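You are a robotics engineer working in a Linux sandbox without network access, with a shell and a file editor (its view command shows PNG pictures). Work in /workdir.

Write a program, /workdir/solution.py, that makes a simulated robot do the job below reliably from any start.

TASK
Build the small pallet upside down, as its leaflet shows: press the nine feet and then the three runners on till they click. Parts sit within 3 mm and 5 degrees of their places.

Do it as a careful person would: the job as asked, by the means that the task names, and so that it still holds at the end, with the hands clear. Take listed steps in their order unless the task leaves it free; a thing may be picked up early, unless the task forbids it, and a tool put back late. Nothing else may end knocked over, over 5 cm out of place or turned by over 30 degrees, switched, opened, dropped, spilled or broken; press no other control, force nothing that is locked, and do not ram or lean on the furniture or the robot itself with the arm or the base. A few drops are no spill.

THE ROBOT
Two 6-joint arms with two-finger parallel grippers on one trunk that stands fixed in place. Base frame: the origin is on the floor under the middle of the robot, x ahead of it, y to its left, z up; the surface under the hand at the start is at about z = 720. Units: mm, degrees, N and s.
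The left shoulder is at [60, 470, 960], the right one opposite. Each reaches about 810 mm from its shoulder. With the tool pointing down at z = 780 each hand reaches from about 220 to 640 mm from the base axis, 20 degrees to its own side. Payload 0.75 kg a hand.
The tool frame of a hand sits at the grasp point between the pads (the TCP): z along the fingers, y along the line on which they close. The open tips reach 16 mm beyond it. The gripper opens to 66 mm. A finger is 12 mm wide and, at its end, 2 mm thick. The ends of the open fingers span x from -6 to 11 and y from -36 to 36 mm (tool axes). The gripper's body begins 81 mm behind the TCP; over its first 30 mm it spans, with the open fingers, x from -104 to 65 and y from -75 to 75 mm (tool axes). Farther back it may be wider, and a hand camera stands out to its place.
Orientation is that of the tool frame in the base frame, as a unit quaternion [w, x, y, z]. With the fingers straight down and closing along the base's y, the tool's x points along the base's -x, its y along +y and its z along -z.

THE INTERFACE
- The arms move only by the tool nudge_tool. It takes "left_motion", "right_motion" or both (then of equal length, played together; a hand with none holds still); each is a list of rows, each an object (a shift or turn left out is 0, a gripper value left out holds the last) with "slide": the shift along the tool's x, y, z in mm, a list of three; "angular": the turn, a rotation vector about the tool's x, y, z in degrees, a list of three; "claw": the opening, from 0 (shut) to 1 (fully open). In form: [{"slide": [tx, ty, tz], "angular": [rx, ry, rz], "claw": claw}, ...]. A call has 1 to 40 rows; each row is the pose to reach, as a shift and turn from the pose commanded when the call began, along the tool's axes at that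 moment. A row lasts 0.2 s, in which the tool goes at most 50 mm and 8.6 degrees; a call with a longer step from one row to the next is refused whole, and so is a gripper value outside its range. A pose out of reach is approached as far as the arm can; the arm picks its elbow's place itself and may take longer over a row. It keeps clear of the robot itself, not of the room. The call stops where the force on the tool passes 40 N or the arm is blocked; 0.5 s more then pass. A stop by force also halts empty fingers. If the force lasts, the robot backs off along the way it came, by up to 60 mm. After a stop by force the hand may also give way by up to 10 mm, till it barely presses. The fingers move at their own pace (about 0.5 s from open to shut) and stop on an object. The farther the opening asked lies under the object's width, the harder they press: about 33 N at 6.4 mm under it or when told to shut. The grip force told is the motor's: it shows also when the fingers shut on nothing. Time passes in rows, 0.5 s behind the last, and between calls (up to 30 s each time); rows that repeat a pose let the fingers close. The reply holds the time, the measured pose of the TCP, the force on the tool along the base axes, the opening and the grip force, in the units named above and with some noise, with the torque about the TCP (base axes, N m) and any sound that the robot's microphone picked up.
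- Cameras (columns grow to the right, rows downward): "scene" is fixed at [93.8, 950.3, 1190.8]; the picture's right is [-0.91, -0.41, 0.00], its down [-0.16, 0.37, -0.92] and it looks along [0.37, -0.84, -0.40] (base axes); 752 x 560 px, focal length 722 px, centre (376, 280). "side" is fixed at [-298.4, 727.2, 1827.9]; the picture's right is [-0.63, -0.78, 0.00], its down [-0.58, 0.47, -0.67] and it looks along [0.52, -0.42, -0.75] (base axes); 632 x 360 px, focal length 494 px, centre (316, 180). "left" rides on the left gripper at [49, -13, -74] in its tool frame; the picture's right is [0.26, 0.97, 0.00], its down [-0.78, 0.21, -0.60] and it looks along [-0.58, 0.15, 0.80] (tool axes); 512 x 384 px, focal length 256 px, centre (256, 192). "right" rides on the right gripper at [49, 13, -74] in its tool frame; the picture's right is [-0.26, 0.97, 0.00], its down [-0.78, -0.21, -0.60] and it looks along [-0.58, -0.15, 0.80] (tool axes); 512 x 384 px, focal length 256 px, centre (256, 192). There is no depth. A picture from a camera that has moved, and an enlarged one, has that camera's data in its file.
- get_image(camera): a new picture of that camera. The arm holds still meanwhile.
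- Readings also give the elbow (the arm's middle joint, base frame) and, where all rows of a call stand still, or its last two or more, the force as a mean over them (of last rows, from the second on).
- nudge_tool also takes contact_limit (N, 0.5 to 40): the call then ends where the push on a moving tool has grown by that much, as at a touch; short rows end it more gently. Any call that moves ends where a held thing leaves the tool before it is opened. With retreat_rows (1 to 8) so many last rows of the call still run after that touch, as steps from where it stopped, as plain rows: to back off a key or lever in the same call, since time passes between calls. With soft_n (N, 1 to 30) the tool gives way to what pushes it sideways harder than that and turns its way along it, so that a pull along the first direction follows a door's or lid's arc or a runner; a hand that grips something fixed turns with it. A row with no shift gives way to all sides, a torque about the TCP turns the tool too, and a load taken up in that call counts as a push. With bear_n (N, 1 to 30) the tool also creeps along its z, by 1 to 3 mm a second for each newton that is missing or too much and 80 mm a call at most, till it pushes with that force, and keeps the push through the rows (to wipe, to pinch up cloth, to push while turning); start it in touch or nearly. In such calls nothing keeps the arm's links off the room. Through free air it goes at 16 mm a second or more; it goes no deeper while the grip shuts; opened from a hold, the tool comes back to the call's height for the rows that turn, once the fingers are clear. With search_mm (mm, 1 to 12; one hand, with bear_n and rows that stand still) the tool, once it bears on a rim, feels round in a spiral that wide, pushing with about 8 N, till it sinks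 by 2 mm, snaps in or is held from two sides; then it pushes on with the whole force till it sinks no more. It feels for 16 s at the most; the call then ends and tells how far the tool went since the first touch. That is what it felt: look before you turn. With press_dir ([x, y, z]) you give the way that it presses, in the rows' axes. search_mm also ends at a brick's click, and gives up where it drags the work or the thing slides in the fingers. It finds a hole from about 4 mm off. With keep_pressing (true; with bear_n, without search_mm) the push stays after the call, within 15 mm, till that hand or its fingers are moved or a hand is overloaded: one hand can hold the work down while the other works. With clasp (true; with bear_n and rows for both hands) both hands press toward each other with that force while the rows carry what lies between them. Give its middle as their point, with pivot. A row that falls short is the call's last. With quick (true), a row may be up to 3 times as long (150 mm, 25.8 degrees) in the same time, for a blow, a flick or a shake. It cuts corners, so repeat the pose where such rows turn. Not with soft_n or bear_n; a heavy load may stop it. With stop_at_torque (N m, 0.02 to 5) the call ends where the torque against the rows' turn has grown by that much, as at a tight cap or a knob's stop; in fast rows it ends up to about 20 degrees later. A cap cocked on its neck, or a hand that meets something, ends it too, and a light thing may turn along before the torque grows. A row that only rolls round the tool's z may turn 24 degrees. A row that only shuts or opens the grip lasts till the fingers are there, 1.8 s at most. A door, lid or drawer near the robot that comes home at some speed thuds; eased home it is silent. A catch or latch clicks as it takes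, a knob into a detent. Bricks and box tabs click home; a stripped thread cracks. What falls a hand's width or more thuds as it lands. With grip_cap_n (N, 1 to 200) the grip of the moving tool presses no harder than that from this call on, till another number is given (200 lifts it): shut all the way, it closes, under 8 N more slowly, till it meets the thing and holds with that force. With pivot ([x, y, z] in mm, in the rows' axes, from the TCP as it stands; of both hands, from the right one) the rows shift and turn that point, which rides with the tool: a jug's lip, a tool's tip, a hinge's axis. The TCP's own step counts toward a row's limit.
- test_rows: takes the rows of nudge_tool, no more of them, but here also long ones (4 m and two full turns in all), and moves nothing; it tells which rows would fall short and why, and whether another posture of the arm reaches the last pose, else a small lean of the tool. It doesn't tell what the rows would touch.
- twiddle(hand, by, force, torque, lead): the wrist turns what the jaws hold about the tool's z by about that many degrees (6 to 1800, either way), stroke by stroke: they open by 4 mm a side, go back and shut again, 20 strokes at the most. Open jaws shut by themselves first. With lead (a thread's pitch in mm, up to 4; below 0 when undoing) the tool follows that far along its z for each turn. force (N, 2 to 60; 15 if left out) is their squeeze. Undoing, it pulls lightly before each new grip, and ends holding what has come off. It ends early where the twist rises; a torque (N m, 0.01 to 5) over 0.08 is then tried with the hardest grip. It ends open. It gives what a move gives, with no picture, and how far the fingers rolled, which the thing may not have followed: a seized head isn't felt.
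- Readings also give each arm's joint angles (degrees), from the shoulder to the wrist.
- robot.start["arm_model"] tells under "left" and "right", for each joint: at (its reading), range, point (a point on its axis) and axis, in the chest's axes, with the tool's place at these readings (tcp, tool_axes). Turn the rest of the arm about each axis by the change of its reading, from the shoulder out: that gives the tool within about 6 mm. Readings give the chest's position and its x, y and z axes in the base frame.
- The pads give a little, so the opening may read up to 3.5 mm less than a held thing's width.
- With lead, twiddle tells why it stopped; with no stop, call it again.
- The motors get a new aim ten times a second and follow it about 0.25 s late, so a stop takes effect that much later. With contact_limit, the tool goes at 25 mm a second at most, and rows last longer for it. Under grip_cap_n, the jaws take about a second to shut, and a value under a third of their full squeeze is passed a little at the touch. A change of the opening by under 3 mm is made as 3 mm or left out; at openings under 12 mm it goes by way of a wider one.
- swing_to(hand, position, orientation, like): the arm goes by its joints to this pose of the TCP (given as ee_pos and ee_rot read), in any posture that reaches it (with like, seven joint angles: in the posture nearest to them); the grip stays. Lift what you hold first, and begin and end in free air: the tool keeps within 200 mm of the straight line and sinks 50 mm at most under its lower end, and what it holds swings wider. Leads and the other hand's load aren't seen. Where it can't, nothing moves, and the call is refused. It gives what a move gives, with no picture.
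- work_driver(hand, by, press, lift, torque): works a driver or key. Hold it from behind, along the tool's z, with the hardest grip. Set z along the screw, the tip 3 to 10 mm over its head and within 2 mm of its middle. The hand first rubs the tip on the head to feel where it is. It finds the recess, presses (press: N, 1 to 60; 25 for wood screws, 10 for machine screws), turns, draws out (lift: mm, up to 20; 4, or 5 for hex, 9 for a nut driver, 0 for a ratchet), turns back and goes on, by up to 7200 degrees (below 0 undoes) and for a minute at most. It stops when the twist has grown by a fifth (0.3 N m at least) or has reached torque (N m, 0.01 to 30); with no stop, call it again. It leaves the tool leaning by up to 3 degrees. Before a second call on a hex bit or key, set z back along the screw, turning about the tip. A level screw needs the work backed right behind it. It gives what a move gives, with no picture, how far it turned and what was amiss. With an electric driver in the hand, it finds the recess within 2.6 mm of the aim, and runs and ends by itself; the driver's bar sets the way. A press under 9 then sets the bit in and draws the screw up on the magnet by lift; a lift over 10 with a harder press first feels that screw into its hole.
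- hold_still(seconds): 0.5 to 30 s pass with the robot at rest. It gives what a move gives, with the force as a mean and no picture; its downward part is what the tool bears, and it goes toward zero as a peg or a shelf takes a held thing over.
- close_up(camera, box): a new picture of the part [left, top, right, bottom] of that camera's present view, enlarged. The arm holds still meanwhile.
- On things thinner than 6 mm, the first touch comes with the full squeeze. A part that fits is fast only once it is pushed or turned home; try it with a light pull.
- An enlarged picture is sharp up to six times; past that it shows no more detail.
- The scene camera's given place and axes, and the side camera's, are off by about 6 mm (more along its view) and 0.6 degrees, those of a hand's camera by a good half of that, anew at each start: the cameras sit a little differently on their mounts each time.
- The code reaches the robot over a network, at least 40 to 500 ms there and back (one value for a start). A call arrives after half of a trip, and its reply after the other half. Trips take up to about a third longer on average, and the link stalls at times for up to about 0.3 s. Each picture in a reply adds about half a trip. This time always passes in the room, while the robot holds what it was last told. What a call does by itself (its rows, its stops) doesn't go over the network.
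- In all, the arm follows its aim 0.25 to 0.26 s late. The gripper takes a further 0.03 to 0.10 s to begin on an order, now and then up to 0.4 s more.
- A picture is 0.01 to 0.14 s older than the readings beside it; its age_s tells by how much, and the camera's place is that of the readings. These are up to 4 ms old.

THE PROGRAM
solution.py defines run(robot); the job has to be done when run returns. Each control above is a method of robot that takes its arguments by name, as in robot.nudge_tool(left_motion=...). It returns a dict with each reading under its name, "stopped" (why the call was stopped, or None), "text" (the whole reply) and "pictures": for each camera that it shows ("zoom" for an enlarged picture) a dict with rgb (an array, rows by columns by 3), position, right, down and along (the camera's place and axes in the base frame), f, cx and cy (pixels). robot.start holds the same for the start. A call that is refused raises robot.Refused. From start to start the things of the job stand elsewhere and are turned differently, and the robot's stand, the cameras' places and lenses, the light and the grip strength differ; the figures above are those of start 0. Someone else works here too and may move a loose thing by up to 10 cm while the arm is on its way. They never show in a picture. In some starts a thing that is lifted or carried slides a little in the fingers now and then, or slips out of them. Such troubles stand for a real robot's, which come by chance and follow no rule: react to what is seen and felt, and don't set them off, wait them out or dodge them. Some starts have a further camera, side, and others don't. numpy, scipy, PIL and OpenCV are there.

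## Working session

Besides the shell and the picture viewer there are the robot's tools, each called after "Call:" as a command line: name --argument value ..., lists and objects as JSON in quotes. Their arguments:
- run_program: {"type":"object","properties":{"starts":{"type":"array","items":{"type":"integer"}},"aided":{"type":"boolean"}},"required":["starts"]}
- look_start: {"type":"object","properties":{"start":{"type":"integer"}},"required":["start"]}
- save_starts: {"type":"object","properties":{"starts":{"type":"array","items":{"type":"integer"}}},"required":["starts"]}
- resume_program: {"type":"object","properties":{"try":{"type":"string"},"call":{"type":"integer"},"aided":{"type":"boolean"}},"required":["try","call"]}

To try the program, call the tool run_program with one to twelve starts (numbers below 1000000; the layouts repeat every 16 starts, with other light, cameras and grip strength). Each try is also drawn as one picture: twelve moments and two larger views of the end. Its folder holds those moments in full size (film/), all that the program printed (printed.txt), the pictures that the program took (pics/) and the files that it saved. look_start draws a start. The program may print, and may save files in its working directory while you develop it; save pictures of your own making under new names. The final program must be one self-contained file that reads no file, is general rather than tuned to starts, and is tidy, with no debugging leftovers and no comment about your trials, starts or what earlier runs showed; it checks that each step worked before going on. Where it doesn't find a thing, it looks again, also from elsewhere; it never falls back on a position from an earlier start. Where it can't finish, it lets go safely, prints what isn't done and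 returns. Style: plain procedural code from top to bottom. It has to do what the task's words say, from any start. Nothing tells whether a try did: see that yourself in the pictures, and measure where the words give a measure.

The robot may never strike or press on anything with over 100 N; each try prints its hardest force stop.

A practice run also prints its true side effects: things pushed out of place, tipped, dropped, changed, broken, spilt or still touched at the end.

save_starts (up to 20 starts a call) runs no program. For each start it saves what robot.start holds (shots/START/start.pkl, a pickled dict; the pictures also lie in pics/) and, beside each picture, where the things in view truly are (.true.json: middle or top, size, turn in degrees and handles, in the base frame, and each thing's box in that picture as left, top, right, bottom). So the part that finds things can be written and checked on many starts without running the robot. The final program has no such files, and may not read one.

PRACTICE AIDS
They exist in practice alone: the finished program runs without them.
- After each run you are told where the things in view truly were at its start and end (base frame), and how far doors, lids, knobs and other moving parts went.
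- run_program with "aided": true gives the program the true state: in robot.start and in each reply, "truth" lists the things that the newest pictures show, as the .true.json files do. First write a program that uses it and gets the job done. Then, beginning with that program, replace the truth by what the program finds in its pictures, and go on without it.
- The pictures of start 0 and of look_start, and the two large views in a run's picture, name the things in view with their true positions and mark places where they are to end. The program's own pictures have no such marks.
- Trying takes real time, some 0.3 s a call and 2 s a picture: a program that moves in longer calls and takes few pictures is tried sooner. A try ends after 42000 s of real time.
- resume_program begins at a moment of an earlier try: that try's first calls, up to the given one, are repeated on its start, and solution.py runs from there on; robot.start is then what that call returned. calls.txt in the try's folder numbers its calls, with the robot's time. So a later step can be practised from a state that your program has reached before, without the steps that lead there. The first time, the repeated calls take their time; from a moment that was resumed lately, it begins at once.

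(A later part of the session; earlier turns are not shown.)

Call:
run_program --starts '[220,221,222,223,224,225,226,227,228,229,230,231]' --aided false

```text
start 220: the program ran to its end; ended at 1031 s after 542 calls; force stops 0; side effects: none; picture: runs/037_start220/film.png
truly, at the start (base frame, mm): pallet deck middle [492.0, -32.0, 733.0], turned -90.0 degrees; pallet foot middle [392.0, 396.0, 756.0], turned -90.0 degrees; pallet foot middle [392.0, 320.0, 756.0], turned -90.0 degrees; pallet foot middle [392.0, 244.0, 756.0], turned -90.0 degrees; pallet foot middle [480.0, 396.0, 756.0], turned -90.0 degrees; pallet foot middle [480.0, 320.0, 756.0], turned -90.0 degrees; pallet foot middle [480.0, 244.0, 756.0], turned -90.0 degrees; pallet foot middle [568.0, 396.0, 756.0], turned -90.0 degrees; pallet foot middle [565.0, 334.0, 747.0], turned 131.0 degrees; pallet foot middle [698.0, 191.0, 743.0], turned 120.0 degrees; pallet runner middle [458.0, -303.0, 737.0], turned -90.0 degrees; pallet runner middle [458.0, -381.0, 737.0], turned -90.0 degrees; pallet runner middle [458.0, -459.0, 737.0], turned -90.0 degrees; foot tray middle [480.0, 320.0, 725.0], turned -90.0 degrees; runner tray middle [458.0, -381.0, 724.0], turned -90.0 degrees; pallet leaflet middle [802.0, 6.0, 853.0], turned -95.0 degrees
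truly, at the end (base frame, mm): pallet deck middle [495.0, -32.0, 733.0], turned -90.0 degrees; pallet foot middle [612.0, 137.0, 766.0], turned 161.0 degrees; pallet foot middle [613.0, -31.0, 766.0], turned -129.0 degrees; pallet foot middle [614.0, -199.0, 766.0], turned -109.0 degrees; pallet foot middle [378.0, -200.0, 766.0], turned -70.0 degrees; pallet foot middle [495.0, -32.0, 766.0], turned 172.0 degrees; pallet foot middle [496.0, -200.0, 766.0], turned -108.0 degrees; pallet foot middle [494.0, 136.0, 766.0], turned -79.0 degrees; pallet foot middle [377.0, -32.0, 766.0], turned 165.0 degrees; pallet foot middle [376.0, 136.0, 766.0], turned 15.0 degrees; pallet runner middle [494.0, 136.0, 799.0], turned 90.0 degrees; pallet runner middle [495.0, -32.0, 799.0], turned -90.0 degrees; pallet runner middle [496.0, -200.0, 799.0], turned -90.0 degrees; runner tray middle [458.0, -381.0, 724.0], turned -90.0 degrees; foot tray middle [480.0, 320.0, 725.0], turned -90.0 degrees; barcode reader clear key middle [366.0, 638.0, 763.0], slid to -0.0 (shut 0.0, open 2.0)
truly, parts that move: left full carton flap turns from 0 (shut) to 190 (open) degrees: 243 at the start, 243 to 243 on the way, 243 at the end; barcode reader clear key slides from 0 (shut) to 2 (open) mm: -0 at the start, -0 to -0 on the way, -0 at the end; barcode reader power key slides from 0 (shut) to 2 (open) mm: -0 at the start, -0 to -0 on the way, -0 at the end
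trying again: a part has moved
The pallet is built.

start 221: the program ran to its end; ended at 840 s after 436 calls; force stops 0; side effects: none; picture: runs/037_start221/film.png
truly, at the start (base frame, mm): pallet deck middle [452.0, 77.0, 733.0], turned -89.0 degrees; pallet foot middle [342.0, 496.0, 756.0], turned -90.0 degrees; pallet foot middle [342.0, 420.0, 756.0], turned -90.0 degrees; pallet foot middle [342.0, 344.0, 756.0], turned -90.0 degrees; pallet foot middle [430.0, 496.0, 756.0], turned -90.0 degrees; pallet foot middle [430.0, 420.0, 756.0], turned -90.0 degrees; pallet foot middle [430.0, 344.0, 756.0], turned -90.0 degrees; pallet foot middle [518.0, 496.0, 756.0], turned -90.0 degrees; pallet foot middle [518.0, 420.0, 756.0], turned -90.0 degrees; pallet foot middle [518.0, 344.0, 756.0], turned -90.0 degrees; pallet runner middle [470.0, -214.0, 737.0], turned -103.0 degrees; pallet runner middle [453.0, -290.0, 737.0], turned -103.0 degrees; pallet runner middle [435.0, -366.0, 737.0], turned -103.0 degrees; foot tray middle [430.0, 420.0, 725.0], turned -90.0 degrees; runner tray middle [453.0, -290.0, 724.0], turned -103.0 degrees
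truly, at the end (base frame, mm): pallet deck middle [453.0, 78.0, 733.0], turned -89.0 degrees; pallet foot middle [571.0, 80.0, 766.0], turned -30.0 degrees; pallet foot middle [573.0, -88.0, 766.0], turned -79.0 degrees; pallet foot middle [569.0, 248.0, 766.0], turned -146.0 degrees; pallet foot middle [451.0, 246.0, 766.0], turned -119.0 degrees; pallet foot middle [453.0, 78.0, 766.0], turned -90.0 degrees; pallet foot middle [455.0, -90.0, 766.0], turned 110.0 degrees; pallet foot middle [333.0, 245.0, 766.0], turned -134.0 degrees; pallet foot middle [335.0, 77.0, 766.0], turned -103.0 degrees; pallet foot middle [337.0, -91.0, 766.0], turned -110.0 degrees; pallet runner middle [451.0, 246.0, 799.0], turned -89.0 degrees; pallet runner middle [453.0, 78.0, 799.0], turned -89.0 degrees; pallet runner middle [455.0, -90.0, 799.0], turned -89.0 degrees; foot tray middle [430.0, 420.0, 725.0], turned -90.0 degrees; runner tray middle [453.0, -290.0, 724.0], turned -103.0 degrees; left full carton flap middle [534.0, -605.0, 1122.0], turned to 243.0 degrees (shut 0.0, open 190.0)
truly, parts that move: left full carton flap turns from 0 (shut) to 190 (open) degrees: 243 at the start, 243 to 243 on the way, 243 at the end; barcode reader clear key slides from 0 (shut) to 2 (open) mm: -0 at the start, -0 to -0 on the way, -0 at the end
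trying again: a part has moved
trying again: a part slipped from the left hand
The pallet is built.

start 222: the program ran to its end; ended at 1118 s after 673 calls; force stops 0; side effects: none; picture: runs/037_start222/film.png
truly, at the start (base frame, mm): pallet deck middle [445.0, 80.0, 733.0], turned -90.0 degrees; pallet foot middle [341.0, 500.0, 756.0], turned -93.0 degrees; pallet foot middle [338.0, 424.0, 756.0], turned -93.0 degrees; pallet foot middle [334.0, 348.0, 756.0], turned -93.0 degrees; pallet foot middle [429.0, 496.0, 756.0], turned -93.0 degrees; pallet foot middle [426.0, 420.0, 756.0], turned -93.0 degrees; pallet foot middle [422.0, 344.0, 756.0], turned -93.0 degrees; pallet foot middle [517.0, 492.0, 756.0], turned -93.0 degrees; pallet foot middle [514.0, 416.0, 756.0], turned -93.0 degrees; pallet foot middle [607.0, 381.0, 743.0], turned 49.0 degrees; pallet runner middle [408.0, -178.0, 737.0], turned -90.0 degrees; pallet runner middle [408.0, -256.0, 737.0], turned -90.0 degrees; pallet runner middle [408.0, -334.0, 737.0], turned -90.0 degrees; runner tray middle [408.0, -256.0, 724.0], turned -90.0 degrees; foot tray middle [426.0, 420.0, 725.0], turned -93.0 degrees; pallet leaflet middle [750.0, 103.0, 853.0], turned -89.0 degrees
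truly, at the end (base frame, mm): pallet deck middle [447.0, 78.0, 733.0], turned -90.0 degrees; pallet foot middle [565.0, 246.0, 766.0], turned -44.0 degrees; pallet foot middle [565.0, 78.0, 766.0], turned -32.0 degrees; pallet foot middle [565.0, -90.0, 766.0], turned -76.0 degrees; pallet foot middle [329.0, 78.0, 766.0], turned -119.0 degrees; pallet foot middle [447.0, 78.0, 766.0], turned -94.0 degrees; pallet foot middle [447.0, -90.0, 766.0], turned 106.0 degrees; pallet foot middle [329.0, -90.0, 766.0], turned -164.0 degrees; pallet foot middle [447.0, 246.0, 766.0], turned -74.0 degrees; pallet foot middle [329.0, 246.0, 766.0], turned -94.0 degrees; pallet runner middle [414.0, -204.0, 737.0], turned 90.0 degrees; pallet runner middle [447.0, 246.0, 799.0], turned -90.0 degrees; pallet runner middle [447.0, 78.0, 799.0], turned -90.0 degrees; foot tray middle [426.0, 420.0, 725.0], turned -93.0 degrees; runner tray middle [408.0, -255.0, 724.0], turned -90.0 degrees; left full carton flap middle [534.0, -605.0, 1122.0], turned to 243.0 degrees (shut 0.0, open 190.0)
truly, parts that move: left full carton flap turns from 0 (shut) to 190 (open) degrees: 243 at the start, 243 to 243 on the way, 243 at the end; barcode reader clear key slides from 0 (shut) to 2 (open) mm: -0 at the start, -0 to -0 on the way, -0 at the end
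trying again: a part has moved
trying again: a part slipped from the left hand
trying again: a part slipped from the right hand
trying again: a part has moved
trying again: a part doesn't click into its seat
trying again: a part doesn't click into its seat
trying again: a part has been put back
trying again: a part doesn't click into its seat
trying again: a part doesn't click into its seat
trying again: a part has been put back
trying again: a part has moved
trying again: a part doesn't click into its seat
trying again: a part doesn't click into its seat
Not finished (no part could be pressed into the next seat): 0 feet and 1 runners are not pressed on.

start 223: the program ran to its end; ended at 962 s after 488 calls; force stops 0; side effects: none; picture: runs/037_start223/film.png
truly, at the start (base frame, mm): pallet deck middle [497.0, 80.0, 733.0], turned -90.0 degrees; pallet foot middle [396.0, 486.0, 756.0], turned -90.0 degrees; pallet foot middle [396.0, 410.0, 756.0], turned -90.0 degrees; pallet foot middle [396.0, 334.0, 756.0], turned -90.0 degrees; pallet foot middle [484.0, 486.0, 756.0], turned -90.0 degrees; pallet foot middle [484.0, 410.0, 756.0], turned -90.0 degrees; pallet foot middle [484.0, 334.0, 756.0], turned -90.0 degrees; pallet foot middle [591.0, 487.0, 749.0], turned -64.0 degrees; pallet foot middle [572.0, 410.0, 756.0], turned -90.0 degrees; pallet foot middle [655.0, 354.0, 743.0], turned 58.0 degrees; pallet runner middle [468.0, -211.0, 737.0], turned -89.0 degrees; pallet runner middle [469.0, -289.0, 737.0], turned -89.0 degrees; pallet runner middle [470.0, -367.0, 737.0], turned -89.0 degrees; foot tray middle [484.0, 410.0, 725.0], turned -90.0 degrees; runner tray middle [469.0, -289.0, 724.0], turned -89.0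 degrees
truly, at the end (base frame, mm): pallet deck middle [498.0, 81.0, 733.0], turned -89.0 degrees; pallet foot middle [614.0, 250.0, 766.0], turned -158.0 degrees; pallet foot middle [616.0, 82.0, 766.0], turned 132.0 degrees; pallet foot middle [618.0, -86.0, 766.0], turned -106.0 degrees; pallet foot middle [496.0, 249.0, 766.0], turned -119.0 degrees; pallet foot middle [498.0, 81.0, 766.0], turned -78.0 degrees; pallet foot middle [500.0, -87.0, 766.0], turned -96.0 degrees; pallet foot middle [380.0, 79.0, 766.0], turned -87.0 degrees; pallet foot middle [382.0, -89.0, 766.0], turned -169.0 degrees; pallet foot middle [378.0, 247.0, 766.0], turned -81.0 degrees; pallet runner middle [496.0, 249.0, 799.0], turned -89.0 degrees; pallet runner middle [498.0, 81.0, 799.0], turned -89.0 degrees; pallet runner middle [500.0, -87.0, 799.0], turned -89.0 degrees; foot tray middle [484.0, 410.0, 725.0], turned -90.0 degrees; runner tray middle [469.0, -289.0, 724.0], turned -89.0 degrees; left full carton flap middle [584.0, -605.0, 1122.0], turned to 243.0 degrees (shut 0.0, open 190.0)
truly, parts that move: left full carton flap turns from 0 (shut) to 190 (open) degrees: 243 at the start, 243 to 243 on the way, 243 at the end; barcode reader clear key slides from 0 (shut) to 2 (open) mm: -0 at the start, -0 to -0 on the way, -0 at the end
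The pallet is built.

start 224: the program ran to its end; ended at 650 s after 411 calls; force stops 0; side effects: none; picture: runs/037_start224/film.png
truly, at the start (base frame, mm): pallet deck middle [406.0, 79.0, 733.0], turned -90.0 degrees; pallet foot middle [342.0, 496.0, 756.0], turned -90.0 degrees; pallet foot middle [342.0, 420.0, 756.0], turned -90.0 degrees; pallet foot middle [342.0, 344.0, 756.0], turned -90.0 degrees; pallet foot middle [430.0, 496.0, 756.0], turned -90.0 degrees; pallet foot middle [430.0, 420.0, 756.0], turned -90.0 degrees; pallet foot middle [430.0, 344.0, 756.0], turned -90.0 degrees; pallet foot middle [518.0, 496.0, 756.0], turned -90.0 degrees; pallet foot middle [518.0, 420.0, 756.0], turned -90.0 degrees; pallet foot middle [623.0, 448.0, 743.0], turned 154.0 degrees; pallet runner middle [451.0, -205.0, 737.0], turned -90.0 degrees; pallet runner middle [451.0, -283.0, 737.0], turned -90.0 degrees; pallet runner middle [451.0, -361.0, 737.0], turned -90.0 degrees; foot tray middle [430.0, 420.0, 725.0], turned -90.0 degrees; runner tray middle [451.0, -283.0, 724.0], turned -90.0 degrees; pallet leaflet middle [738.0, 166.0, 853.0], turned -85.0 degrees
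truly, at the end (base frame, mm): pallet deck middle [405.0, 81.0, 733.0], turned -90.0 degrees; pallet foot middle [525.0, 248.0, 766.0], turned -51.0 degrees; pallet foot middle [523.0, 80.0, 766.0], turned -40.0 degrees; pallet foot middle [522.0, -88.0, 766.0], turned -80.0 degrees; pallet foot middle [407.0, 249.0, 766.0], turned -121.0 degrees; pallet foot middle [405.0, 81.0, 766.0], turned -170.0 degrees; pallet foot middle [404.0, -87.0, 766.0], turned -70.0 degrees; pallet foot middle [287.0, 82.0, 766.0], turned -150.0 degrees; pallet foot middle [286.0, -86.0, 766.0], turned 170.0 degrees; pallet foot middle [289.0, 250.0, 766.0], turned -71.0 degrees; pallet runner middle [407.0, 249.0, 799.0], turned -90.0 degrees; pallet runner middle [405.0, 81.0, 799.0], turned -90.0 degrees; pallet runner middle [404.0, -87.0, 799.0], turned -90.0 degrees; foot tray middle [430.0, 420.0, 725.0], turned -90.0 degrees; runner tray middle [451.0, -283.0, 724.0], turned -90.0 degrees; left full carton flap middle [534.0, -605.0, 1122.0], turned to 243.0 degrees (shut 0.0, open 190.0)
truly, parts that move: left full carton flap turns from 0 (shut) to 190 (open) degrees: 243 at the start, 243 to 243 on the way, 243 at the end; barcode reader power key slides from 0 (shut) to 2 (open) mm: -0 at the start, -0 to -0 on the way, -0 at the end; barcode reader clear key slides from 0 (shut) to 2 (open) mm: -0 at the start, -0 to -0 on the way, -0 at the end
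The pallet is built.

start 225: the program ran to its end; ended at 710 s after 457 calls; force stops 0; side effects: none; picture: runs/037_start225/film.png
truly, at the start (base frame, mm): pallet deck middle [456.0, 75.0, 733.0], turned -92.0 degrees; pallet foot middle [274.0, 515.0, 743.0], turned -132.0 degrees; pallet foot middle [342.0, 420.0, 756.0], turned -90.0 degrees; pallet foot middle [342.0, 344.0, 756.0], turned -90.0 degrees; pallet foot middle [430.0, 496.0, 756.0], turned -90.0 degrees; pallet foot middle [430.0, 420.0, 756.0], turned -90.0 degrees; pallet foot middle [430.0, 344.0, 756.0], turned -90.0 degrees; pallet foot middle [518.0, 496.0, 756.0], turned -90.0 degrees; pallet foot middle [518.0, 420.0, 756.0], turned -90.0 degrees; pallet foot middle [606.0, 424.0, 743.0], turned 142.0 degrees; pallet runner middle [440.0, -197.0, 737.0], turned -91.0 degrees; pallet runner middle [438.0, -275.0, 737.0], turned -91.0 degrees; pallet runner middle [436.0, -353.0, 737.0], turned -91.0 degrees; foot tray middle [430.0, 420.0, 725.0], turned -90.0 degrees; runner tray middle [438.0, -275.0, 724.0], turned -91.0 degrees
truly, at the end (base frame, mm): pallet deck middle [459.0, 73.0, 733.0], turned -92.0 degrees; pallet foot middle [341.0, 78.0, 766.0], turned -19.0 degrees; pallet foot middle [577.0, 68.0, 766.0], turned 7.0 degrees; pallet foot middle [570.0, -100.0, 766.0], turned -65.0 degrees; pallet foot middle [459.0, 73.0, 766.0], turned -74.0 degrees; pallet foot middle [452.0, -95.0, 766.0], turned 118.0 degrees; pallet foot middle [584.0, 236.0, 766.0], turned -62.0 degrees; pallet foot middle [334.0, -90.0, 766.0], turned -153.0 degrees; pallet foot middle [466.0, 241.0, 766.0], turned -73.0 degrees; pallet foot middle [348.0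, 246.0, 766.0], turned -25.0 degrees; pallet runner middle [466.0, 241.0, 799.0], turned -92.0 degrees; pallet runner middle [459.0, 73.0, 799.0], turned -92.0 degrees; pallet runner middle [452.0, -95.0, 799.0], turned -92.0 degrees; foot tray middle [430.0, 420.0, 725.0], turned -90.0 degrees; runner tray middle [438.0, -275.0, 724.0], turned -91.0 degrees; barcode reader middle [340.0, 740.0, 742.0], turned -30.0 degrees
truly, parts that move: barcode reader clear key slides from 0 (shut) to 2 (open) mm: -0 at the start, -0 to -0 on the way, -0 at the end; left full carton flap turns from 0 (shut) to 190 (open) degrees: 243 at the start, 243 to 243 on the way, 243 at the end
trying again: a part is not where it was
The pallet is built.

start 226: the program ran to its end; ended at 641 s after 386 calls; force stops 0; side effects: none; picture: runs/037_start226/film.png
truly, at the start (base frame, mm): pallet deck middle [420.0, 74.0, 733.0], turned -91.0 degrees; pallet foot middle [343.0, 495.0, 756.0], turned -92.0 degrees; pallet foot middle [340.0, 419.0, 756.0], turned -92.0 degrees; pallet foot middle [337.0, 343.0, 756.0], turned -92.0 degrees; pallet foot middle [431.0, 491.0, 756.0], turned -92.0 degrees; pallet foot middle [428.0, 415.0, 756.0], turned -92.0 degrees; pallet foot middle [425.0, 339.0, 756.0], turned -92.0 degrees; pallet foot middle [519.0, 487.0, 756.0], turned -92.0 degrees; pallet foot middle [516.0, 411.0, 756.0], turned -92.0 degrees; pallet foot middle [513.0, 336.0, 756.0], turned -92.0 degrees; pallet runner middle [430.0, -206.0, 737.0], turned -81.0 degrees; pallet runner middle [442.0, -283.0, 737.0], turned -81.0 degrees; pallet runner middle [454.0, -360.0, 737.0], turned -81.0 degrees; foot tray middle [428.0, 415.0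, 725.0], turned -92.0 degrees; runner tray middle [442.0, -283.0, 724.0], turned -81.0 degrees; barcode reader middle [340.0, 740.0, 742.0], turned -30.0 degrees
truly, at the end (base frame, mm): pallet deck middle [424.0, 73.0, 733.0], turned -91.0 degrees; pallet foot middle [546.0, 238.0, 766.0], turned -55.0 degrees; pallet foot middle [542.0, 70.0, 766.0], turned -33.0 degrees; pallet foot middle [538.0, -98.0, 766.0], turned -77.0 degrees; pallet foot middle [428.0, 241.0, 766.0], turned -125.0 degrees; pallet foot middle [424.0, 73.0, 766.0], turned -95.0 degrees; pallet foot middle [420.0, -95.0, 766.0], turned -54.0 degrees; pallet foot middle [310.0, 244.0, 766.0], turned -135.0 degrees; pallet foot middle [306.0, 76.0, 766.0], turned -105.0 degrees; pallet foot middle [302.0, -92.0, 766.0], turned -117.0 degrees; pallet runner middle [428.0, 241.0, 799.0], turned -91.0 degrees; pallet runner middle [424.0, 73.0, 799.0], turned -91.0 degrees; pallet runner middle [420.0, -95.0, 799.0], turned -91.0 degrees; foot tray middle [428.0, 415.0, 725.0], turned -92.0 degrees; runner tray middle [442.0, -283.0, 724.0], turned -81.0 degrees; barcode reader middle [340.0, 740.0, 742.0], turned -30.0 degrees
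truly, parts that move: barcode reader clear key slides from 0 (shut) to 2 (open) mm: -0 at the start, -0 to -0 on the way, -0 at the end; left full carton flap turns from 0 (shut) to 190 (open) degrees: 243 at the start, 243 to 243 on the way, 243 at the end
The pallet is built.

start 227: the program ran to its end; ended at 682 s after 389 calls; force stops 0; side effects: none; picture: runs/037_start227/film.png
truly, at the start (base frame, mm): pallet deck middle [445.0, 130.0, 733.0], turned -90.0 degrees; pallet foot middle [337.0, 549.0, 756.0], turned -91.0 degrees; pallet foot middle [335.0, 473.0, 756.0], turned -91.0 degrees; pallet foot middle [333.0, 397.0, 756.0], turned -91.0 degrees; pallet foot middle [425.0, 547.0, 756.0], turned -91.0 degrees; pallet foot middle [423.0, 471.0, 756.0], turned -91.0 degrees; pallet foot middle [421.0, 395.0, 756.0], turned -91.0 degrees; pallet foot middle [513.0, 545.0, 756.0], turned -91.0 degrees; pallet foot middle [511.0, 469.0, 756.0], turned -91.0 degrees; pallet foot middle [509.0, 393.0, 756.0], turned -91.0 degrees; pallet runner middle [452.0, -170.0, 737.0], turned -103.0 degrees; pallet runner middle [435.0, -246.0, 737.0], turned -103.0 degrees; pallet runner middle [417.0, -322.0, 737.0], turned -103.0 degrees; foot tray middle [423.0, 471.0, 725.0], turned -91.0 degrees; runner tray middle [435.0, -246.0, 724.0], turned -103.0 degrees; pallet leaflet middle [744.0, 233.0, 853.0], turned -90.0 degrees
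truly, at the end (base frame, mm): pallet deck middle [444.0, 132.0, 733.0], turned -90.0 degrees; pallet foot middle [562.0, 300.0, 766.0], turned -132.0 degrees; pallet foot middle [562.0, 132.0, 766.0], turned 178.0 degrees; pallet foot middle [562.0, -36.0, 766.0], turned 159.0 degrees; pallet foot middle [444.0, 300.0, 766.0], turned -121.0 degrees; pallet foot middle [444.0, 132.0, 766.0], turned -161.0 degrees; pallet foot middle [444.0, -36.0, 766.0], turned 169.0 degrees; pallet foot middle [326.0, 300.0, 766.0], turned -131.0 degrees; pallet foot middle [326.0, 132.0, 766.0], turned -171.0 degrees; pallet foot middle [326.0, -36.0, 766.0], turned 179.0 degrees; pallet runner middle [444.0, 300.0, 799.0], turned -90.0 degrees; pallet runner middle [444.0, 132.0, 799.0], turned -90.0 degrees; pallet runner middle [444.0, -36.0, 799.0], turned -90.0 degrees; foot tray middle [423.0, 471.0, 725.0], turned -92.0 degrees; left full carton flap middle [534.0, -555.0, 1122.0], turned to 243.0 degrees (shut 0.0, open 190.0); runner tray middle [435.0, -246.0, 724.0], turned -103.0 degrees
truly, parts that move: left full carton flap turns from 0 (shut) to 190 (open) degrees: 243 at the start, 243 to 243 on the way, 243 at the end; barcode reader clear key slides from 0 (shut) to 2 (open) mm: -0 at the start, -0 to -0 on the way, -0 at the end; near full carton flap turns from 0 (shut) to 190 (open) degrees: 267 at the start, 267 to 267 on the way, 267 at the end
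The pallet is built.

start 228: the program ran to its end; ended at 959 s after 536 calls; force stops 0; side effects: none; picture: runs/037_start228/film.png
truly, at the start (base frame, mm): pallet deck middle [446.0, 75.0, 733.0], turned -88.0 degrees; pallet foot middle [342.0, 496.0, 756.0], turned -90.0 degrees; pallet foot middle [342.0, 420.0, 756.0], turned -90.0 degrees; pallet foot middle [342.0, 344.0, 756.0], turned -90.0 degrees; pallet foot middle [430.0, 496.0, 756.0], turned -90.0 degrees; pallet foot middle [430.0, 420.0, 756.0], turned -90.0 degrees; pallet foot middle [430.0, 344.0, 756.0], turned -90.0 degrees; pallet foot middle [518.0, 496.0, 756.0], turned -90.0 degrees; pallet foot middle [518.0, 420.0, 756.0], turned -90.0 degrees; pallet foot middle [628.0, 337.0, 743.0], turned -54.0 degrees; pallet runner middle [448.0, -208.0, 737.0], turned -80.0 degrees; pallet runner middle [463.0, -284.0, 737.0], turned -80.0 degrees; pallet runner middle [477.0, -361.0, 737.0], turned -80.0 degrees; foot tray middle [430.0, 420.0, 725.0], turned -90.0 degrees; runner tray middle [463.0, -284.0, 724.0], turned -80.0 degrees; pallet leaflet middle [746.0, 118.0, 853.0], turned -90.0 degrees
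truly, at the end (base frame, mm): pallet deck middle [446.0, 77.0, 733.0], turned -88.0 degrees; pallet foot middle [558.0, 249.0, 766.0], turned -178.0 degrees; pallet foot middle [569.0, -87.0, 766.0], turned -86.0 degrees; pallet foot middle [564.0, 81.0, 766.0], turned -1.0 degrees; pallet foot middle [440.0, 245.0, 766.0], turned -128.0 degrees; pallet foot middle [446.0, 77.0, 766.0], turned -180.0 degrees; pallet foot middle [451.0, -91.0, 766.0], turned 104.0 degrees; pallet foot middle [328.0, 73.0, 766.0], turned -157.0 degrees; pallet foot middle [333.0, -95.0, 766.0], turned -144.0 degrees; pallet foot middle [323.0, 241.0, 766.0], turned 129.0 degrees; pallet runner middle [440.0, 245.0, 799.0], turned -88.0 degrees; pallet runner middle [446.0, 77.0, 799.0], turned -88.0 degrees; pallet runner middle [451.0, -91.0, 799.0], turned -88.0 degrees; foot tray middle [430.0, 420.0, 725.0], turned -90.0 degrees; runner tray middle [463.0, -284.0, 724.0], turned -80.0 degrees; left full carton flap middle [534.0, -605.0, 1122.0], turned to 243.0 degrees (shut 0.0, open 190.0)
truly, parts that move: left full carton flap turns from 0 (shut) to 190 (open) degrees: 243 at the start, 243 to 243 on the way, 243 at the end; barcode reader clear key slides from 0 (shut) to 2 (open) mm: -0 at the start, -0 to -0 on the way, -0 at the end
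trying again: a part slipped from the right hand
trying again: a part has moved
trying again: a part slipped from the right hand
The pallet is built.

start 229: the program ran to its end; ended at 746 s after 453 calls; force stops 1, the hardest at 46 N; side effects: none; picture: runs/037_start229/film.png
truly, at the start (base frame, mm): pallet deck middle [445.0, 80.0, 733.0], turned -90.0 degrees; pallet foot middle [331.0, 511.0, 756.0], turned -91.0 degrees; pallet foot middle [330.0, 435.0, 756.0], turned -91.0 degrees; pallet foot middle [328.0, 359.0, 756.0], turned -91.0 degrees; pallet foot middle [419.0, 509.0, 756.0], turned -91.0 degrees; pallet foot middle [418.0, 433.0, 756.0], turned -91.0 degrees; pallet foot middle [416.0, 357.0, 756.0], turned -91.0 degrees; pallet foot middle [516.0, 476.0, 747.0], turned -101.0 degrees; pallet foot middle [506.0, 431.0, 756.0], turned -91.0 degrees; pallet foot middle [600.0, 364.0, 743.0], turned -63.0 degrees; pallet runner middle [425.0, -202.0, 737.0], turned -91.0 degrees; pallet runner middle [423.0, -280.0, 737.0], turned -91.0 degrees; pallet runner middle [421.0, -358.0, 737.0], turned -91.0 degrees; foot tray middle [418.0, 433.0, 725.0], turned -91.0 degrees; runner tray middle [423.0, -280.0, 724.0], turned -91.0 degrees
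truly, at the end (base frame, mm): pallet deck middle [448.0, 79.0, 733.0], turned -90.0 degrees; pallet foot middle [566.0, 247.0, 766.0], turned 169.0 degrees; pallet foot middle [566.0, 79.0, 766.0], turned 150.0 degrees; pallet foot middle [567.0, -89.0, 766.0], turned 161.0 degrees; pallet foot middle [448.0, 247.0, 766.0], turned -131.0 degrees; pallet foot middle [448.0, 79.0, 766.0], turned -160.0 degrees; pallet foot middle [449.0, -89.0, 766.0], turned 110.0 degrees; pallet foot middle [330.0, 79.0, 766.0], turned 154.0 degrees; pallet foot middle [331.0, -89.0, 766.0], turned 140.0 degrees; pallet foot middle [330.0, 247.0, 766.0], turned -87.0 degrees; pallet runner middle [448.0, 247.0, 799.0], turned -90.0 degrees; pallet runner middle [448.0, 79.0, 799.0], turned -90.0 degrees; pallet runner middle [449.0, -89.0, 799.0], turned -90.0 degrees; foot tray middle [418.0, 433.0, 725.0], turned -91.0 degrees; runner tray middle [423.0, -280.0, 724.0], turned -91.0 degrees; left full carton flap middle [534.0, -605.0, 1122.0], turned to 243.0 degrees (shut 0.0, open 190.0)
truly, parts that move: left full carton flap turns from 0 (shut) to 190 (open) degrees: 243 at the start, 243 to 243 on the way, 243 at the end; barcode reader clear key slides from 0 (shut) to 2 (open) mm: -0 at the start, -0 to -0 on the way, -0 at the end
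trying again: the right arm was stopped on its way
The pallet is built.

start 230: the program ran to its end; ended at 752 s after 421 calls; force stops 0; side effects: none; picture: runs/037_start230/film.png
truly, at the start (base frame, mm): pallet deck middle [476.0, 26.0, 733.0], turned -93.0 degrees; pallet foot middle [358.0, 459.0, 756.0], turned -94.0 degrees; pallet foot middle [353.0, 383.0, 756.0], turned -94.0 degrees; pallet foot middle [349.0, 308.0, 756.0], turned -94.0 degrees; pallet foot middle [446.0, 454.0, 756.0], turned -94.0 degrees; pallet foot middle [441.0, 378.0, 756.0], turned -94.0 degrees; pallet foot middle [437.0, 302.0, 756.0], turned -94.0 degrees; pallet foot middle [534.0, 448.0, 756.0], turned -94.0 degrees; pallet foot middle [529.0, 372.0, 756.0], turned -94.0 degrees; pallet foot middle [650.0, 332.0, 743.0], turned -21.0 degrees; pallet runner middle [426.0, -255.0, 737.0], turned -89.0 degrees; pallet runner middle [428.0, -333.0, 737.0], turned -89.0 degrees; pallet runner middle [430.0, -411.0, 737.0], turned -89.0 degrees; foot tray middle [441.0, 378.0, 725.0], turned -94.0 degrees; runner tray middle [428.0, -333.0, 724.0], turned -89.0 degrees
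truly, at the end (base frame, mm): pallet deck middle [477.0, 27.0, 733.0], turned -93.0 degrees; pallet foot middle [604.0, 188.0, 766.0], turned -176.0 degrees; pallet foot middle [595.0, 20.0, 766.0], turned 124.0 degrees; pallet foot middle [586.0, -147.0, 766.0], turned 171.0 degrees; pallet foot middle [486.0, 194.0, 766.0], turned -126.0 degrees; pallet foot middle [477.0, 27.0, 766.0], turned -166.0 degrees; pallet foot middle [468.0, -141.0, 766.0], turned -110.0 degrees; pallet foot middle [360.0, 33.0, 766.0], turned -150.0 degrees; pallet foot middle [351.0, -135.0, 766.0], turned 171.0 degrees; pallet foot middle [368.0, 201.0, 766.0], turned 126.0 degrees; pallet runner middle [486.0, 194.0, 799.0], turned -93.0 degrees; pallet runner middle [477.0, 27.0, 799.0], turned 87.0 degrees; pallet runner middle [468.0, -141.0, 799.0], turned -93.0 degrees; foot tray middle [441.0, 378.0, 725.0], turned -94.0 degrees; runner tray middle [428.0, -333.0, 724.0], turned -89.0 degrees; left full carton flap middle [534.0, -655.0, 1122.0], turned to 243.0 degrees (shut 0.0, open 190.0)
truly, parts that move: left full carton flap turns from 0 (shut) to 190 (open) degrees: 243 at the start, 243 to 243 on the way, 243 at the end; barcode reader clear key slides from 0 (shut) to 2 (open) mm: -0 at the start, -0 to -0 on the way, -0 at the end
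The pallet is built.

start 231: the program ran to its end; ended at 909 s after 557 calls; force stops 0; side effects: none; picture: runs/037_start231/film.png
truly, at the start (base frame, mm): pallet deck middle [489.0, 76.0, 733.0], turned -92.0 degrees; pallet foot middle [392.0, 496.0, 756.0], turned -90.0 degrees; pallet foot middle [392.0, 420.0, 756.0], turned -90.0 degrees; pallet foot middle [392.0, 344.0, 756.0], turned -90.0 degrees; pallet foot middle [309.0, 534.0, 743.0], turned 152.0 degrees; pallet foot middle [480.0, 420.0, 756.0], turned -90.0 degrees; pallet foot middle [480.0, 344.0, 756.0], turned -90.0 degrees; pallet foot middle [568.0, 496.0, 756.0], turned -90.0 degrees; pallet foot middle [568.0, 420.0, 756.0], turned -90.0 degrees; pallet foot middle [650.0, 377.0, 743.0], turned -91.0 degrees; pallet runner middle [487.0, -200.0, 737.0], turned -88.0 degrees; pallet runner middle [490.0, -278.0, 737.0], turned -88.0 degrees; pallet runner middle [492.0, -356.0, 737.0], turned -88.0 degrees; foot tray middle [480.0, 420.0, 725.0], turned -90.0 degrees; runner tray middle [490.0, -278.0, 724.0], turned -88.0 degrees; pallet leaflet middle [801.0, 126.0, 853.0], turned -88.0 degrees
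truly, at the end (base frame, mm): pallet deck middle [490.0, 76.0, 733.0], turned -91.0 degrees; pallet foot middle [612.0, 241.0, 766.0], turned -112.0 degrees; pallet foot middle [608.0, 73.0, 766.0], turned 128.0 degrees; pallet foot middle [604.0, -95.0, 766.0], turned -115.0 degrees; pallet foot middle [368.0, -89.0, 766.0], turned 58.0 degrees; pallet foot middle [372.0, 79.0, 766.0], turned -26.0 degrees; pallet foot middle [486.0, -92.0, 766.0], turned -105.0 degrees; pallet foot middle [494.0, 244.0, 766.0], turned -123.0 degrees; pallet foot middle [490.0, 76.0, 766.0], turned 178.0 degrees; pallet foot middle [376.0, 246.0, 766.0], turned -8.0 degrees; pallet runner middle [494.0, 244.0, 799.0], turned -91.0 degrees; pallet runner middle [490.0, 76.0, 799.0], turned -91.0 degrees; pallet runner middle [486.0, -92.0, 799.0], turned -91.0 degrees; foot tray middle [480.0, 420.0, 725.0], turned -90.0 degrees; runner tray middle [490.0, -278.0, 724.0], turned -88.0 degrees; left full carton flap middle [584.0, -605.0, 1122.0], turned to 243.0 degrees (shut 0.0, open 190.0)
truly, parts that move: left full carton flap turns from 0 (shut) to 190 (open) degrees: 243 at the start, 243 to 243 on the way, 243 at the end; barcode reader clear key slides from 0 (shut) to 2 (open) mm: -0 at the start, -0 to -0 on the way, -0 at the end; barcode reader power key slides from 0 (shut) to 2 (open) mm: -0 at the start, -0 to -0 on the way, -0 at the end
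trying again: a part has moved
trying again: a part is not where it was
trying again: a part doesn't click into its seat
The pallet is built.
```

```bash
cd /workdir && awk '/SEAT 11/{f=1} f' runs/037_start222/log.txt | grep -v spring | cut -c1-190 | head -110
```

```text
t=777.1 call~477 SEAT 11 right [ 381.9 -226.2  741.5] -> [   0. -168.  812.] seat=True cost 137 tilt 12 cpu 1.1
   inspect 129 [-0.6  1.1 -0.2] 0.90 
   refit [129, 130] [ 0.2  0.  -0.4] 0.90
   refit [130] [12.5  0.1 -5.4] 0.84
!!! MISHAP a part has moved call~ 483 view 130 t 787.7
survey views 131 133 expected 1 ['[ 382. -223.  740.] t1 0.94']
t=796.6 call~489 SEAT 11 right [ 381.7 -222.8  740.3] -> [   0. -168.  812.] seat=True cost 73 tilt 12 cpu 1.2
   inspect 133 [-0.5 -0.1  0. ] 0.91 
   refit [133, 134] [ 0.2 -0.2 -0.2] 0.92
   refit [134] [ 2.7 -0.7 -0.3] 0.85
   settle 1 [-1.1  1.  -1.  -0.1  0.2 -0.2] q [  32.   43.   89.   13.   60. -151.] reach 473
   took 47.2 [1.9 0.  2.7]
   load 135 [1.8 0.3 9.4] [-0.2 -0.1 -0.2] 0.71
   deck True [-0.2  0.2  0.1] (64, 8, 0.94)
   settle 1 [-0.7  1.   0.2  0.1  0.1  0.4] q [46. 37. 72. -5. 62. 50.] reach 522
   load 136 [-0.2 -0.   0.3] [-0.2  0.  -0. ] 0.70
   deck True [-0.2  0.2 -0. ] (51, 2, 0.85)
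   settle 1 [ 0.  -0.3  0.9  0.2  0.   0. ] q [46. 39. 73. -6. 60. 51.] reach 520
   lined 
   press 11 h -2.0 before [ 1.4 -1.3  0.7] after [ 0.8 -2.3 -2.  -0.5  0.  -0.2] [-6.2, -6.2, 2.9]
   press 17 h -2.0 before [ 0.8 -2.3 -2. ] after [ 0.8 -2.2 -2.  -0.6  0.1 -0.2] [-1.8, -1.7, 3.4]
   press 23 h -2.2 before [ 0.8 -2.2 -2. ] after [ 0.9 -2.2 -2.2 -0.5  0.  -0.3] [-2.7, -3.4, 6.7]
   press 29 h -3.4 before [ 0.9 -2.2 -2.2] after [ 0.9 -2.1 -3.4 -0.5 -0.  -0.2] [-6.7, -8.7, 2.2]
   press 35 h -4.3 before [ 0.9 -2.1 -3.4] after [ 1.  -2.  -4.3 -0.4 -0.1 -0.2] [4.1, 3.6, 7.5]
   press 40 h -5.1 before [ 1.  -2.  -4.3] after [ 0.8 -2.2 -5.1 -0.7  0.2 -0.1] [-5.4, -4.8, 2.8]
   press 46 h -8.4 before [ 0.8 -2.2 -5.1] after [-0.2 -3.  -8.4 -0.5  0.2 -0.3] [-4.7, -5.3, 0.9]
!!! MISHAP a part doesn't click into its seat call~ 514 view 136 t 845.6
   load 137 [-1.6 -0.1 -6.5] [-0.1 -1.1 -0.1] 0.71
   deck True [ 0.4 -0.  -0. ] (64, 7, 0.97)
   settle 1 [ 0.8  1.   1.7  0.3 -0.1  0.1] q [46. 38. 71. -4. 63. 50.] reach 525
   load 138 [-0.3  0.1 -0.1] [-0.1  0.  -0. ] 0.71
   deck True [-0.2 -0.3 -0. ] (50, 3, 0.89)
   settle 1 [-0.5 -0.6  0.3 -0.3 -0.3 -0.2] q [46. 40. 73. -5. 61. 51.] reach 521
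   lined 
   press 11 h -1.6 before [-1.   0.7  1.4] after [-1.5 -0.1 -1.6 -0.2  0.1  0.2] [-2.4, -2.7, 5.3]
   press 17 h -1.8 before [-1.5 -0.1 -1.6] after [-1.4 -0.2 -1.8 -0.1  0.1  0.2] [-1.9, -0.7, 7.0]
   press 23 h -1.5 before [-1.4 -0.2 -1.8] after [-2.1 -1.  -1.5 -0.4  0.2  0.3] [-7.5, -8.0, 2.1]
   press 29 h -1.9 before [-2.1 -1.  -1.5] after [-2.  -1.  -1.9 -0.3  0.4  0.2] [-7.3, -6.1, 3.2]
   press 35 h -2.3 before [-2.  -1.  -1.9] after [-1.8 -0.7 -2.3 -0.4  0.3  0.3] [-7.7, -8.3, 3.3]
   press 40 h -3.2 before [-1.8 -0.7 -2.3] after [-1.6 -0.4 -3.2 -0.3  0.3  0.4] [-8.3, -7.9, 3.8]
   press 46 h -4.4 before [-1.6 -0.4 -3.2] after [-2.2 -1.3 -4.4 -0.6  0.4  0.4] [-7.6, -7.0, 0.6]
!!! MISHAP a part doesn't click into its seat call~ 530 view 138 t 868.2
   load 139 [-0.9  0.  -3.8] [ 0.1 -1.6  0.1] 0.73
   settle 1 [ 0.1  1.   1.   0.1 -0.1  0.2] q [  33.   37.   91.   11.   60. -149.] reach 464
   load 140 [ 0.  -0.   0.3] [-0.2  0.5 -0. ] 0.72
   settle 1 [ 0.7  0.3  1.  -0.2  0.1 -0.1] q [  32.   39.   91.   12.   59. -150.] reach 465
   lined 
   let go at [ 1.7  1.4 -0.3] 
!!! MISHAP a part has been put back call~ 540 view 140 t 886.4
survey views 141 143 expected 1 ['[ 383. -221.  740.] t2 0.94']
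t=897.6 call~546 SEAT 11 right [ 382.5 -220.6  740.3] -> [   0. -168.  812.] seat=True cost 75 tilt 12 cpu 1.2
   inspect 143 [-1.5  0.4 -0. ] 0.89 
   refit [143, 144] [ 0.3 -0.1 -0.4] 0.92
   refit [144] [ 0.1 -0.3 -0.3] 0.85
   settle 1 [-0.5 -0.1  1.3  0.1  0.2  0.2] q [  33.   43.   89.   11.   60. -150.] reach 473
   took 47.2 [ 1.8 -0.   5.6]
   load 145 [ 1.1  0.3 10.1] [ 0.2 -1.3 -0.2] 0.75
   deck True [ 0.1  0.1 -0. ] (71, 8, 0.96)
   settle 1 [ 0.9  0.5 -0.3  0.2 -0.  -0.3] q [46. 38. 71. -4. 64. 50.] reach 524
   load 146 [-0.2 -0.1 -0.1] [-0.   0.2 -0.1] 0.74
   deck True [-0.1 -0.   0. ] (55, 5, 0.9)
   settle 1 [ 0.7 -1.  -0.   0.2 -0.2 -0.1] q [46. 38. 73. -4. 60. 50.] reach 520
   lined 
   press 11 h -2.0 before [-0.8  1.   2.6] after [-1.5  0.3 -2.  -0.4  0.2  0.1] [-4.8, -5.6, 5.4]
   press 17 h -2.0 before [-1.5  0.3 -2. ] after [-1.5  0.4 -2.  -0.4  0.2  0.1] [-5.3, -4.8, 4.2]
   press 23 h -3.3 before [-1.5  0.4 -2. ] after [-1.6  0.2 -3.3 -0.4  0.2  0.1] [-2.4, -1.8, 5.1]
   press 29 h -3.6 before [-1.6  0.2 -3.3] after [-1.9 -0.1 -3.6 -0.4  0.3  0.2] [-5.5, -5.6, 2.7]
   press 35 h -4.8 before [-1.9 -0.1 -3.6] after [-2.2 -0.3 -4.8 -0.4  0.2  0. ] [-1.7, -2.0, 2.4]
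   press 40 h -6.0 before [-2.2 -0.3 -4.8] after [-2.4 -0.4 -6.  -0.6  0.5  0.2] [-5.3, -4.5, 1.9]
   press 46 h -9.2 before [-2.4 -0.4 -6. ] after [-3.5 -1.8 -9.2 -0.7  0.6  0.1] [3.5, 3.8, 2.6]
!!! MISHAP a part doesn't click into its seat call~ 571 view 146 t 946.1
   load 147 [ 0.4 -0.  -6.9] [ 0.4 -1.4 -0.1] 0.70
   deck True [ 0.2 -0.2 -0. ] (62, 7, 0.93)
   settle 1 [ 1.1  1.   1.8  0.4 -0.2  0.1] q [45. 38. 71. -2. 64. 48.] reach 526
   load 148 [-0.1  0.2 -0.4] [0.1 0.1 0. ] 0.71
   deck True [-0.3  0.4  0. ] (52, 4, 0.9)
   settle 1 [ 1.  -1.2  1.9 -0.2 -0.5 -0.2] q [45. 39. 72. -3. 61. 49.] reach 522
   lined 
   press 11 h -1.7 before [-0.9  1.7  2.4] after [-1.7  0.5 -1.7 -0.4  0.2  0.2] [-3.9, -4.8, 5.8]
   press 17 h -2.0 before [-1.7  0.5 -1.7] after [-1.6  0.5 -2.  -0.3  0.2  0.3] [-1.6, -0.6, 7.5]
   press 23 h -2.3 before [-1.6  0.5 -2. ] after [-2.3  0.3 -2.3 -0.4  0.2  0.5] [-2.9, -2.6, 3.5]
   press 29 h -2.5 before [-2.3  0.3 -2.3] after [-2.3  0.4 -2.5 -0.3  0.3  0.4] [-6.0, -5.2, 6.1]
   press 35 h -3.1 before [-2.3  0.4 -2.5] after [-2.1  0.5 -3.1 -0.4  0.3  0.4] [-4.8, -5.3, 5.0]
   press 40 h -5.2 before [-2.1  0.5 -3.1] after [-2.1  0.6 -5.2 -0.4  0.3  0.3] [-4.5, -4.0, 4.3]
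   press 46 h -6.1 before [-2.1  0.6 -5.2] after [-2.3  0.1 -6.1 -0.5  0.4  0.4] [-5.9, -5.3, 0.9]
!!! MISHAP a part doesn't click into its seat call~ 587 view 148 t 968.8
   load 149 [-1.1  0.1 -4.9] [ 0.3 -1.8  0. ] 0.72
   settle 1 [-0.8  1.9  0.7  0.  -0.1  0.3] q [  35.   36.   91.    8.   59. -146.] reach 463
   load 150 [ 0.1 -0.   0.4] [-0.1  0.6 -0.1] 0.73
   settle 1 [ 1.   0.5 -0.4  0.1  0.3 -0.3] q [  34.   39.   91.    8.   58. -146.] reach 464
   lined 
   let go at [ 1.4 -0.1 -0.2] 
!!! MISHAP a part has been put back call~ 597 view 150 t 986.6
survey views 151 153 expected 1 ['[ 383. -219.  742.] t1 0.93']
t=997.6 call~603 SEAT 11 right [ 382.9 -219.1  741.9] -> [   0. -168.  812.] seat=True cost 70 tilt 12 cpu 1.2
   inspect 153 [-0.8  0.  -0.1] 0.91 
   refit [153, 154] [ 0.2 -0.1 -0.4] 0.91
   refit [154] [13.7 -1.1 -4.1] 0.84
!!! MISHAP a part has moved call~ 608 view 154 t 1004.7
survey views 155 157 expected 1 ['[ 385. -219.  737.] t1 0.91']
t=1012.4 call~614 SEAT 11 right [ 384.9 -218.6  736.8] -> [   0. -168.  812.] seat=True cost 87 tilt 12 cpu 1.2
   inspect 157 [-1.7 -0.5  0.3] 0.90 
   refit [157, 158] [-0.2 -0.2  0.3] 0.90
   refit [158] [-7.4  0.1  0.1] 0.85
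   settle 3 [-1.6 -0.3  0.2 -0.2  0.4  0.1] q [  33.   43.   88.   11.   59. -150.] reach 475
   took 47.2 [ 2.4 -0.   4.8]
   load 159 [0.  0.3 0.6] [-0.2 -0.2 -0.1] 0.70
   deck True [ 0.5 -0.3 -0.1] (63, 8, 0.94)
   settle 1 [ 0.3  1.   1.9  0.4 -0.  -0.1] q [46. 38. 73. -5. 61. 51.] reach 521
   load 160 [-0.2 -0.   0.1] [-0.1 -0.2 -0. ] 0.71
```

```bash
cd /workdir && grep -B16 -A8 "MISHAP" runs/037_start229/log.txt | cut -c1-220; echo ======; grep -B16 -A14 "MISHAP a part doesn't click" runs/037_start231/log.txt | cut -c1-220
```

```text
   load 95 [-0.3  0.1  0.2] [0.3 0.  0. ] 0.83
   deck True [ 0.1  0.2 -0. ] (48, 2, 1.0)
   settle 1 [-0.2 -0.4  0.3  0.1  0.1 -0.2] q [ 32.  24. 103.  -6.  44.  41.] reach 420
   lined 
   press 11 h 6.0 before [ 0.5 -0.2  6.5] after [ 0.3  0.   6.  -0.1 -0.2 -0. ] [-6.5, 3.7, 19.4]
   press 17 h -0.1 before [0.3 0.  6. ] after [-0.1 -0.2 -0.1  0.  -0.  -0. ] [-4.3, 2.5, 12.0]
      >> 368 ['heard: snap']
   press 23 h -1.3 before [-0.1 -0.2 -0.1] after [-0.5  0.2 -1.3 -0.   0.  -0.1] [-4.7, 2.9, 6.8]
   spring [ 0.5  0.4 -0.2]
   let go at [-0.6  0.2 -1.3] 
   refit [96] [ 3.4 -0.2 -0.2] 0.87
t=633.4 call~372 SEAT 10 right [ 436.5 -270.7  750.3] -> [-34.5 -84.  768. ] seat=False cost 65 tilt 12 cpu 1.4
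   inspect 97 [0.7 0.7 0.3] 0.90 
   refit [97, 98] [-0.1  0.3  0.2] 0.86
   refit [98] [ 0.8  1.6 -0.2] 0.88
      >> 380 ['stopped in row 3 (right hand): the force on the tool passed its limit at 46 N (the readings are from after the stop); the commanded pose is now the me']
!!! MISHAP the right arm was stopped on its way call~ 380 view 98 t 646.0
   spring [-0.1 -0.3 -0.5]
survey views 99 101 expected 2 ['[ 440. -349.  750.] t0 0.91', '[ 426. -214.  750.] t0 0.90']
t=653.6 call~386 SEAT 10 right [ 426.4 -214.4  750.3] -> [-34.5 -84.  768. ] seat=False cost 66 tilt 12 cpu 1.3
   inspect 101 [-2.2  0.1  0.2] 0.90 
   refit [101, 102] [ 0.2 -0.  -0.1] 0.93
   refit [102] [ 0.8 -0.1 -0.3] 0.87
   settle 1 [-0.1  0.1 -0.3 -0.1  0.1  0. ] q [ 37.  33. 108. -12.  33.  55.] reach 403
   took 47.2 [-0.1  0.  -3.5]
======
   spring [ 1.6 -0.8  3.2]
   let go at [1.7 0.9 1.4] 
t=836.9 call~502 SEAT 10 left [447.9 -13.6 768. ] -> [  0.   0. 812.] seat=True cost 39 tilt 24 cpu 0.1
   inspect 131 [2.3 1.1 0.1] 0.91 
   refit [131, 132] [-0.2  0.2  0. ] 0.94
   refit [132] [ 0.2  0.2 -0.1] 0.86
   settle 1 [ 0.9  0.3 -0.4  0.1  0.2 -0.1] q [ 57.  61.  50. -25.  58.  70.] reach 571
   took 47.2 [ 0.6  0.  -4.2]
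   load 133 [2.3 0.6 5.3] [ 0.3 -0.4  0.1] 0.77
   deck True [-0.1  0.7  0. ] (118, 28, 0.99)
   settle 1 [ 0.1 -0.4  0.8 -0.4 -0.3 -0.1] q [ 49.  43.  68. -23.  55.  62.] reach 534
   load 134 [-0.   0.1  0.2] [ 0.2 -0.1 -0. ] 0.75
   deck True [-0.2 -0.5 -0. ] (111, 23, 0.98)
   settle 1 [ 0.8  0.7  0.4  0.2 -0.1  0.2] q [ 49.  45.  68. -24.  54.  63.] reach 533
   lined 
   press 11 h 9.1 before [ 1.5 -1.9  9.4] after [ 1.7 -2.3  9.1 -0.2 -0.5 -0. ] [-3.0, 2.8, 14.5]
!!! MISHAP a part doesn't click into its seat call~ 521 view 134 t 863.8
   load 135 [-0.1  0.   0. ] [ 0. -0.  0.] 0.78
   deck True [ 1.  -0.5 -0.1] (119, 28, 1.0)
   settle 1 [ 1.   1.1  2.3 -0.1 -0.4  0.4] q [ 49.  43.  67. -24.  56.  62.] reach 536
   load 136 [-0.1  0.  -0.1] [ 0.2 -0.  -0.1] 0.75
   deck True [-0.  -0.   0.1] (111, 22, 0.98)
   settle 1 [ 0.8 -0.2  1.5 -0.3 -0.2 -0. ] q [ 49.  45.  67. -24.  54.  62.] reach 534
   lined 
      >> 530 ['heard: snap']
   press 11 h -0.8 before [ 0.1 -0.7  7.4] after [-1.1  0.3 -0.8  0.   0.2  0.1] [-7.0, 10.8, 2.2]
   spring [ 0.5  0.9 -0.1]
   let go at [-1.1  0.4 -0.8] 
   refit [137] [ 1.1 -0.2 -0.2] 0.84
t=877.1 call~534 SEAT 11 right [ 480.9 -363.8  750.2] -> [   0. -168.  812.] seat=True cost 15 tilt 12 cpu 0.0
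   inspect 138 [-0.   0.6  0.3] 0.90 
```

```bash
cd /workdir && grep -B14 -A3 "slipped from the right" runs/037_start222/log.txt | cut -c1-200; python dv.py 037_start222 127 128 129 130 135 136
```

```text
   lined 
      >> 360 ['heard: snap']
   press 11 h 1.3 before [-0.  -0.1  2.8] after [0.1 0.4 1.3 0.2 0.2 0.3] [-4.4, 4.4, 14.8]
   spring [0.  0.4 0. ]
   let go at [-0.1  0.5  1.5] 
   refit [100] [0. 0. 2.] 0.71
survey views 101 103 expected 3 ['[ 376. -270.  750.] t0 0.94', '[ 374. -349.  750.] t0 0.93', '[ 379. -191.  750.] t0 0.92']
t=614.8 call~369 SEAT 9 right [ 378.6 -191.3  750.3] -> [-34.5 -84.  768. ] seat=False cost 65 tilt 12 cpu 1.4
   inspect 103 [-0.3 -0.7  0.3] 0.90 
   refit [103, 104] [-0.3 -0.1 -0. ] 0.94
   refit [104] [ 0.2 -0.2 -0.3] 0.88
   settle 1 [-0.4  0.3 -0.8  0.3  0.  -0.1] q [ 42.  35. 103. -10.  33.  54.] reach 421
   took 47.2 [ 0.8 -0.  -4.2]
      >> 378 ['heard: thud', 'stopped in row 9 (right hand): the held thing left the tool; the commanded pose is now the measured one']
!!! MISHAP a part slipped from the right hand call~ 378 view 104 t 629.8
   spring [ 1.1 -0.3  1.8]
   deck True [-0.3 -0.8  0. ] (259, 35, 0.92)
survey views 105 111 expected 3 ['[ 376. -350.  750.] t0 0.93', '[ 375. -274.  752.] t8 0.80', '[ 382. -226.  741.] t16 0.63']
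```

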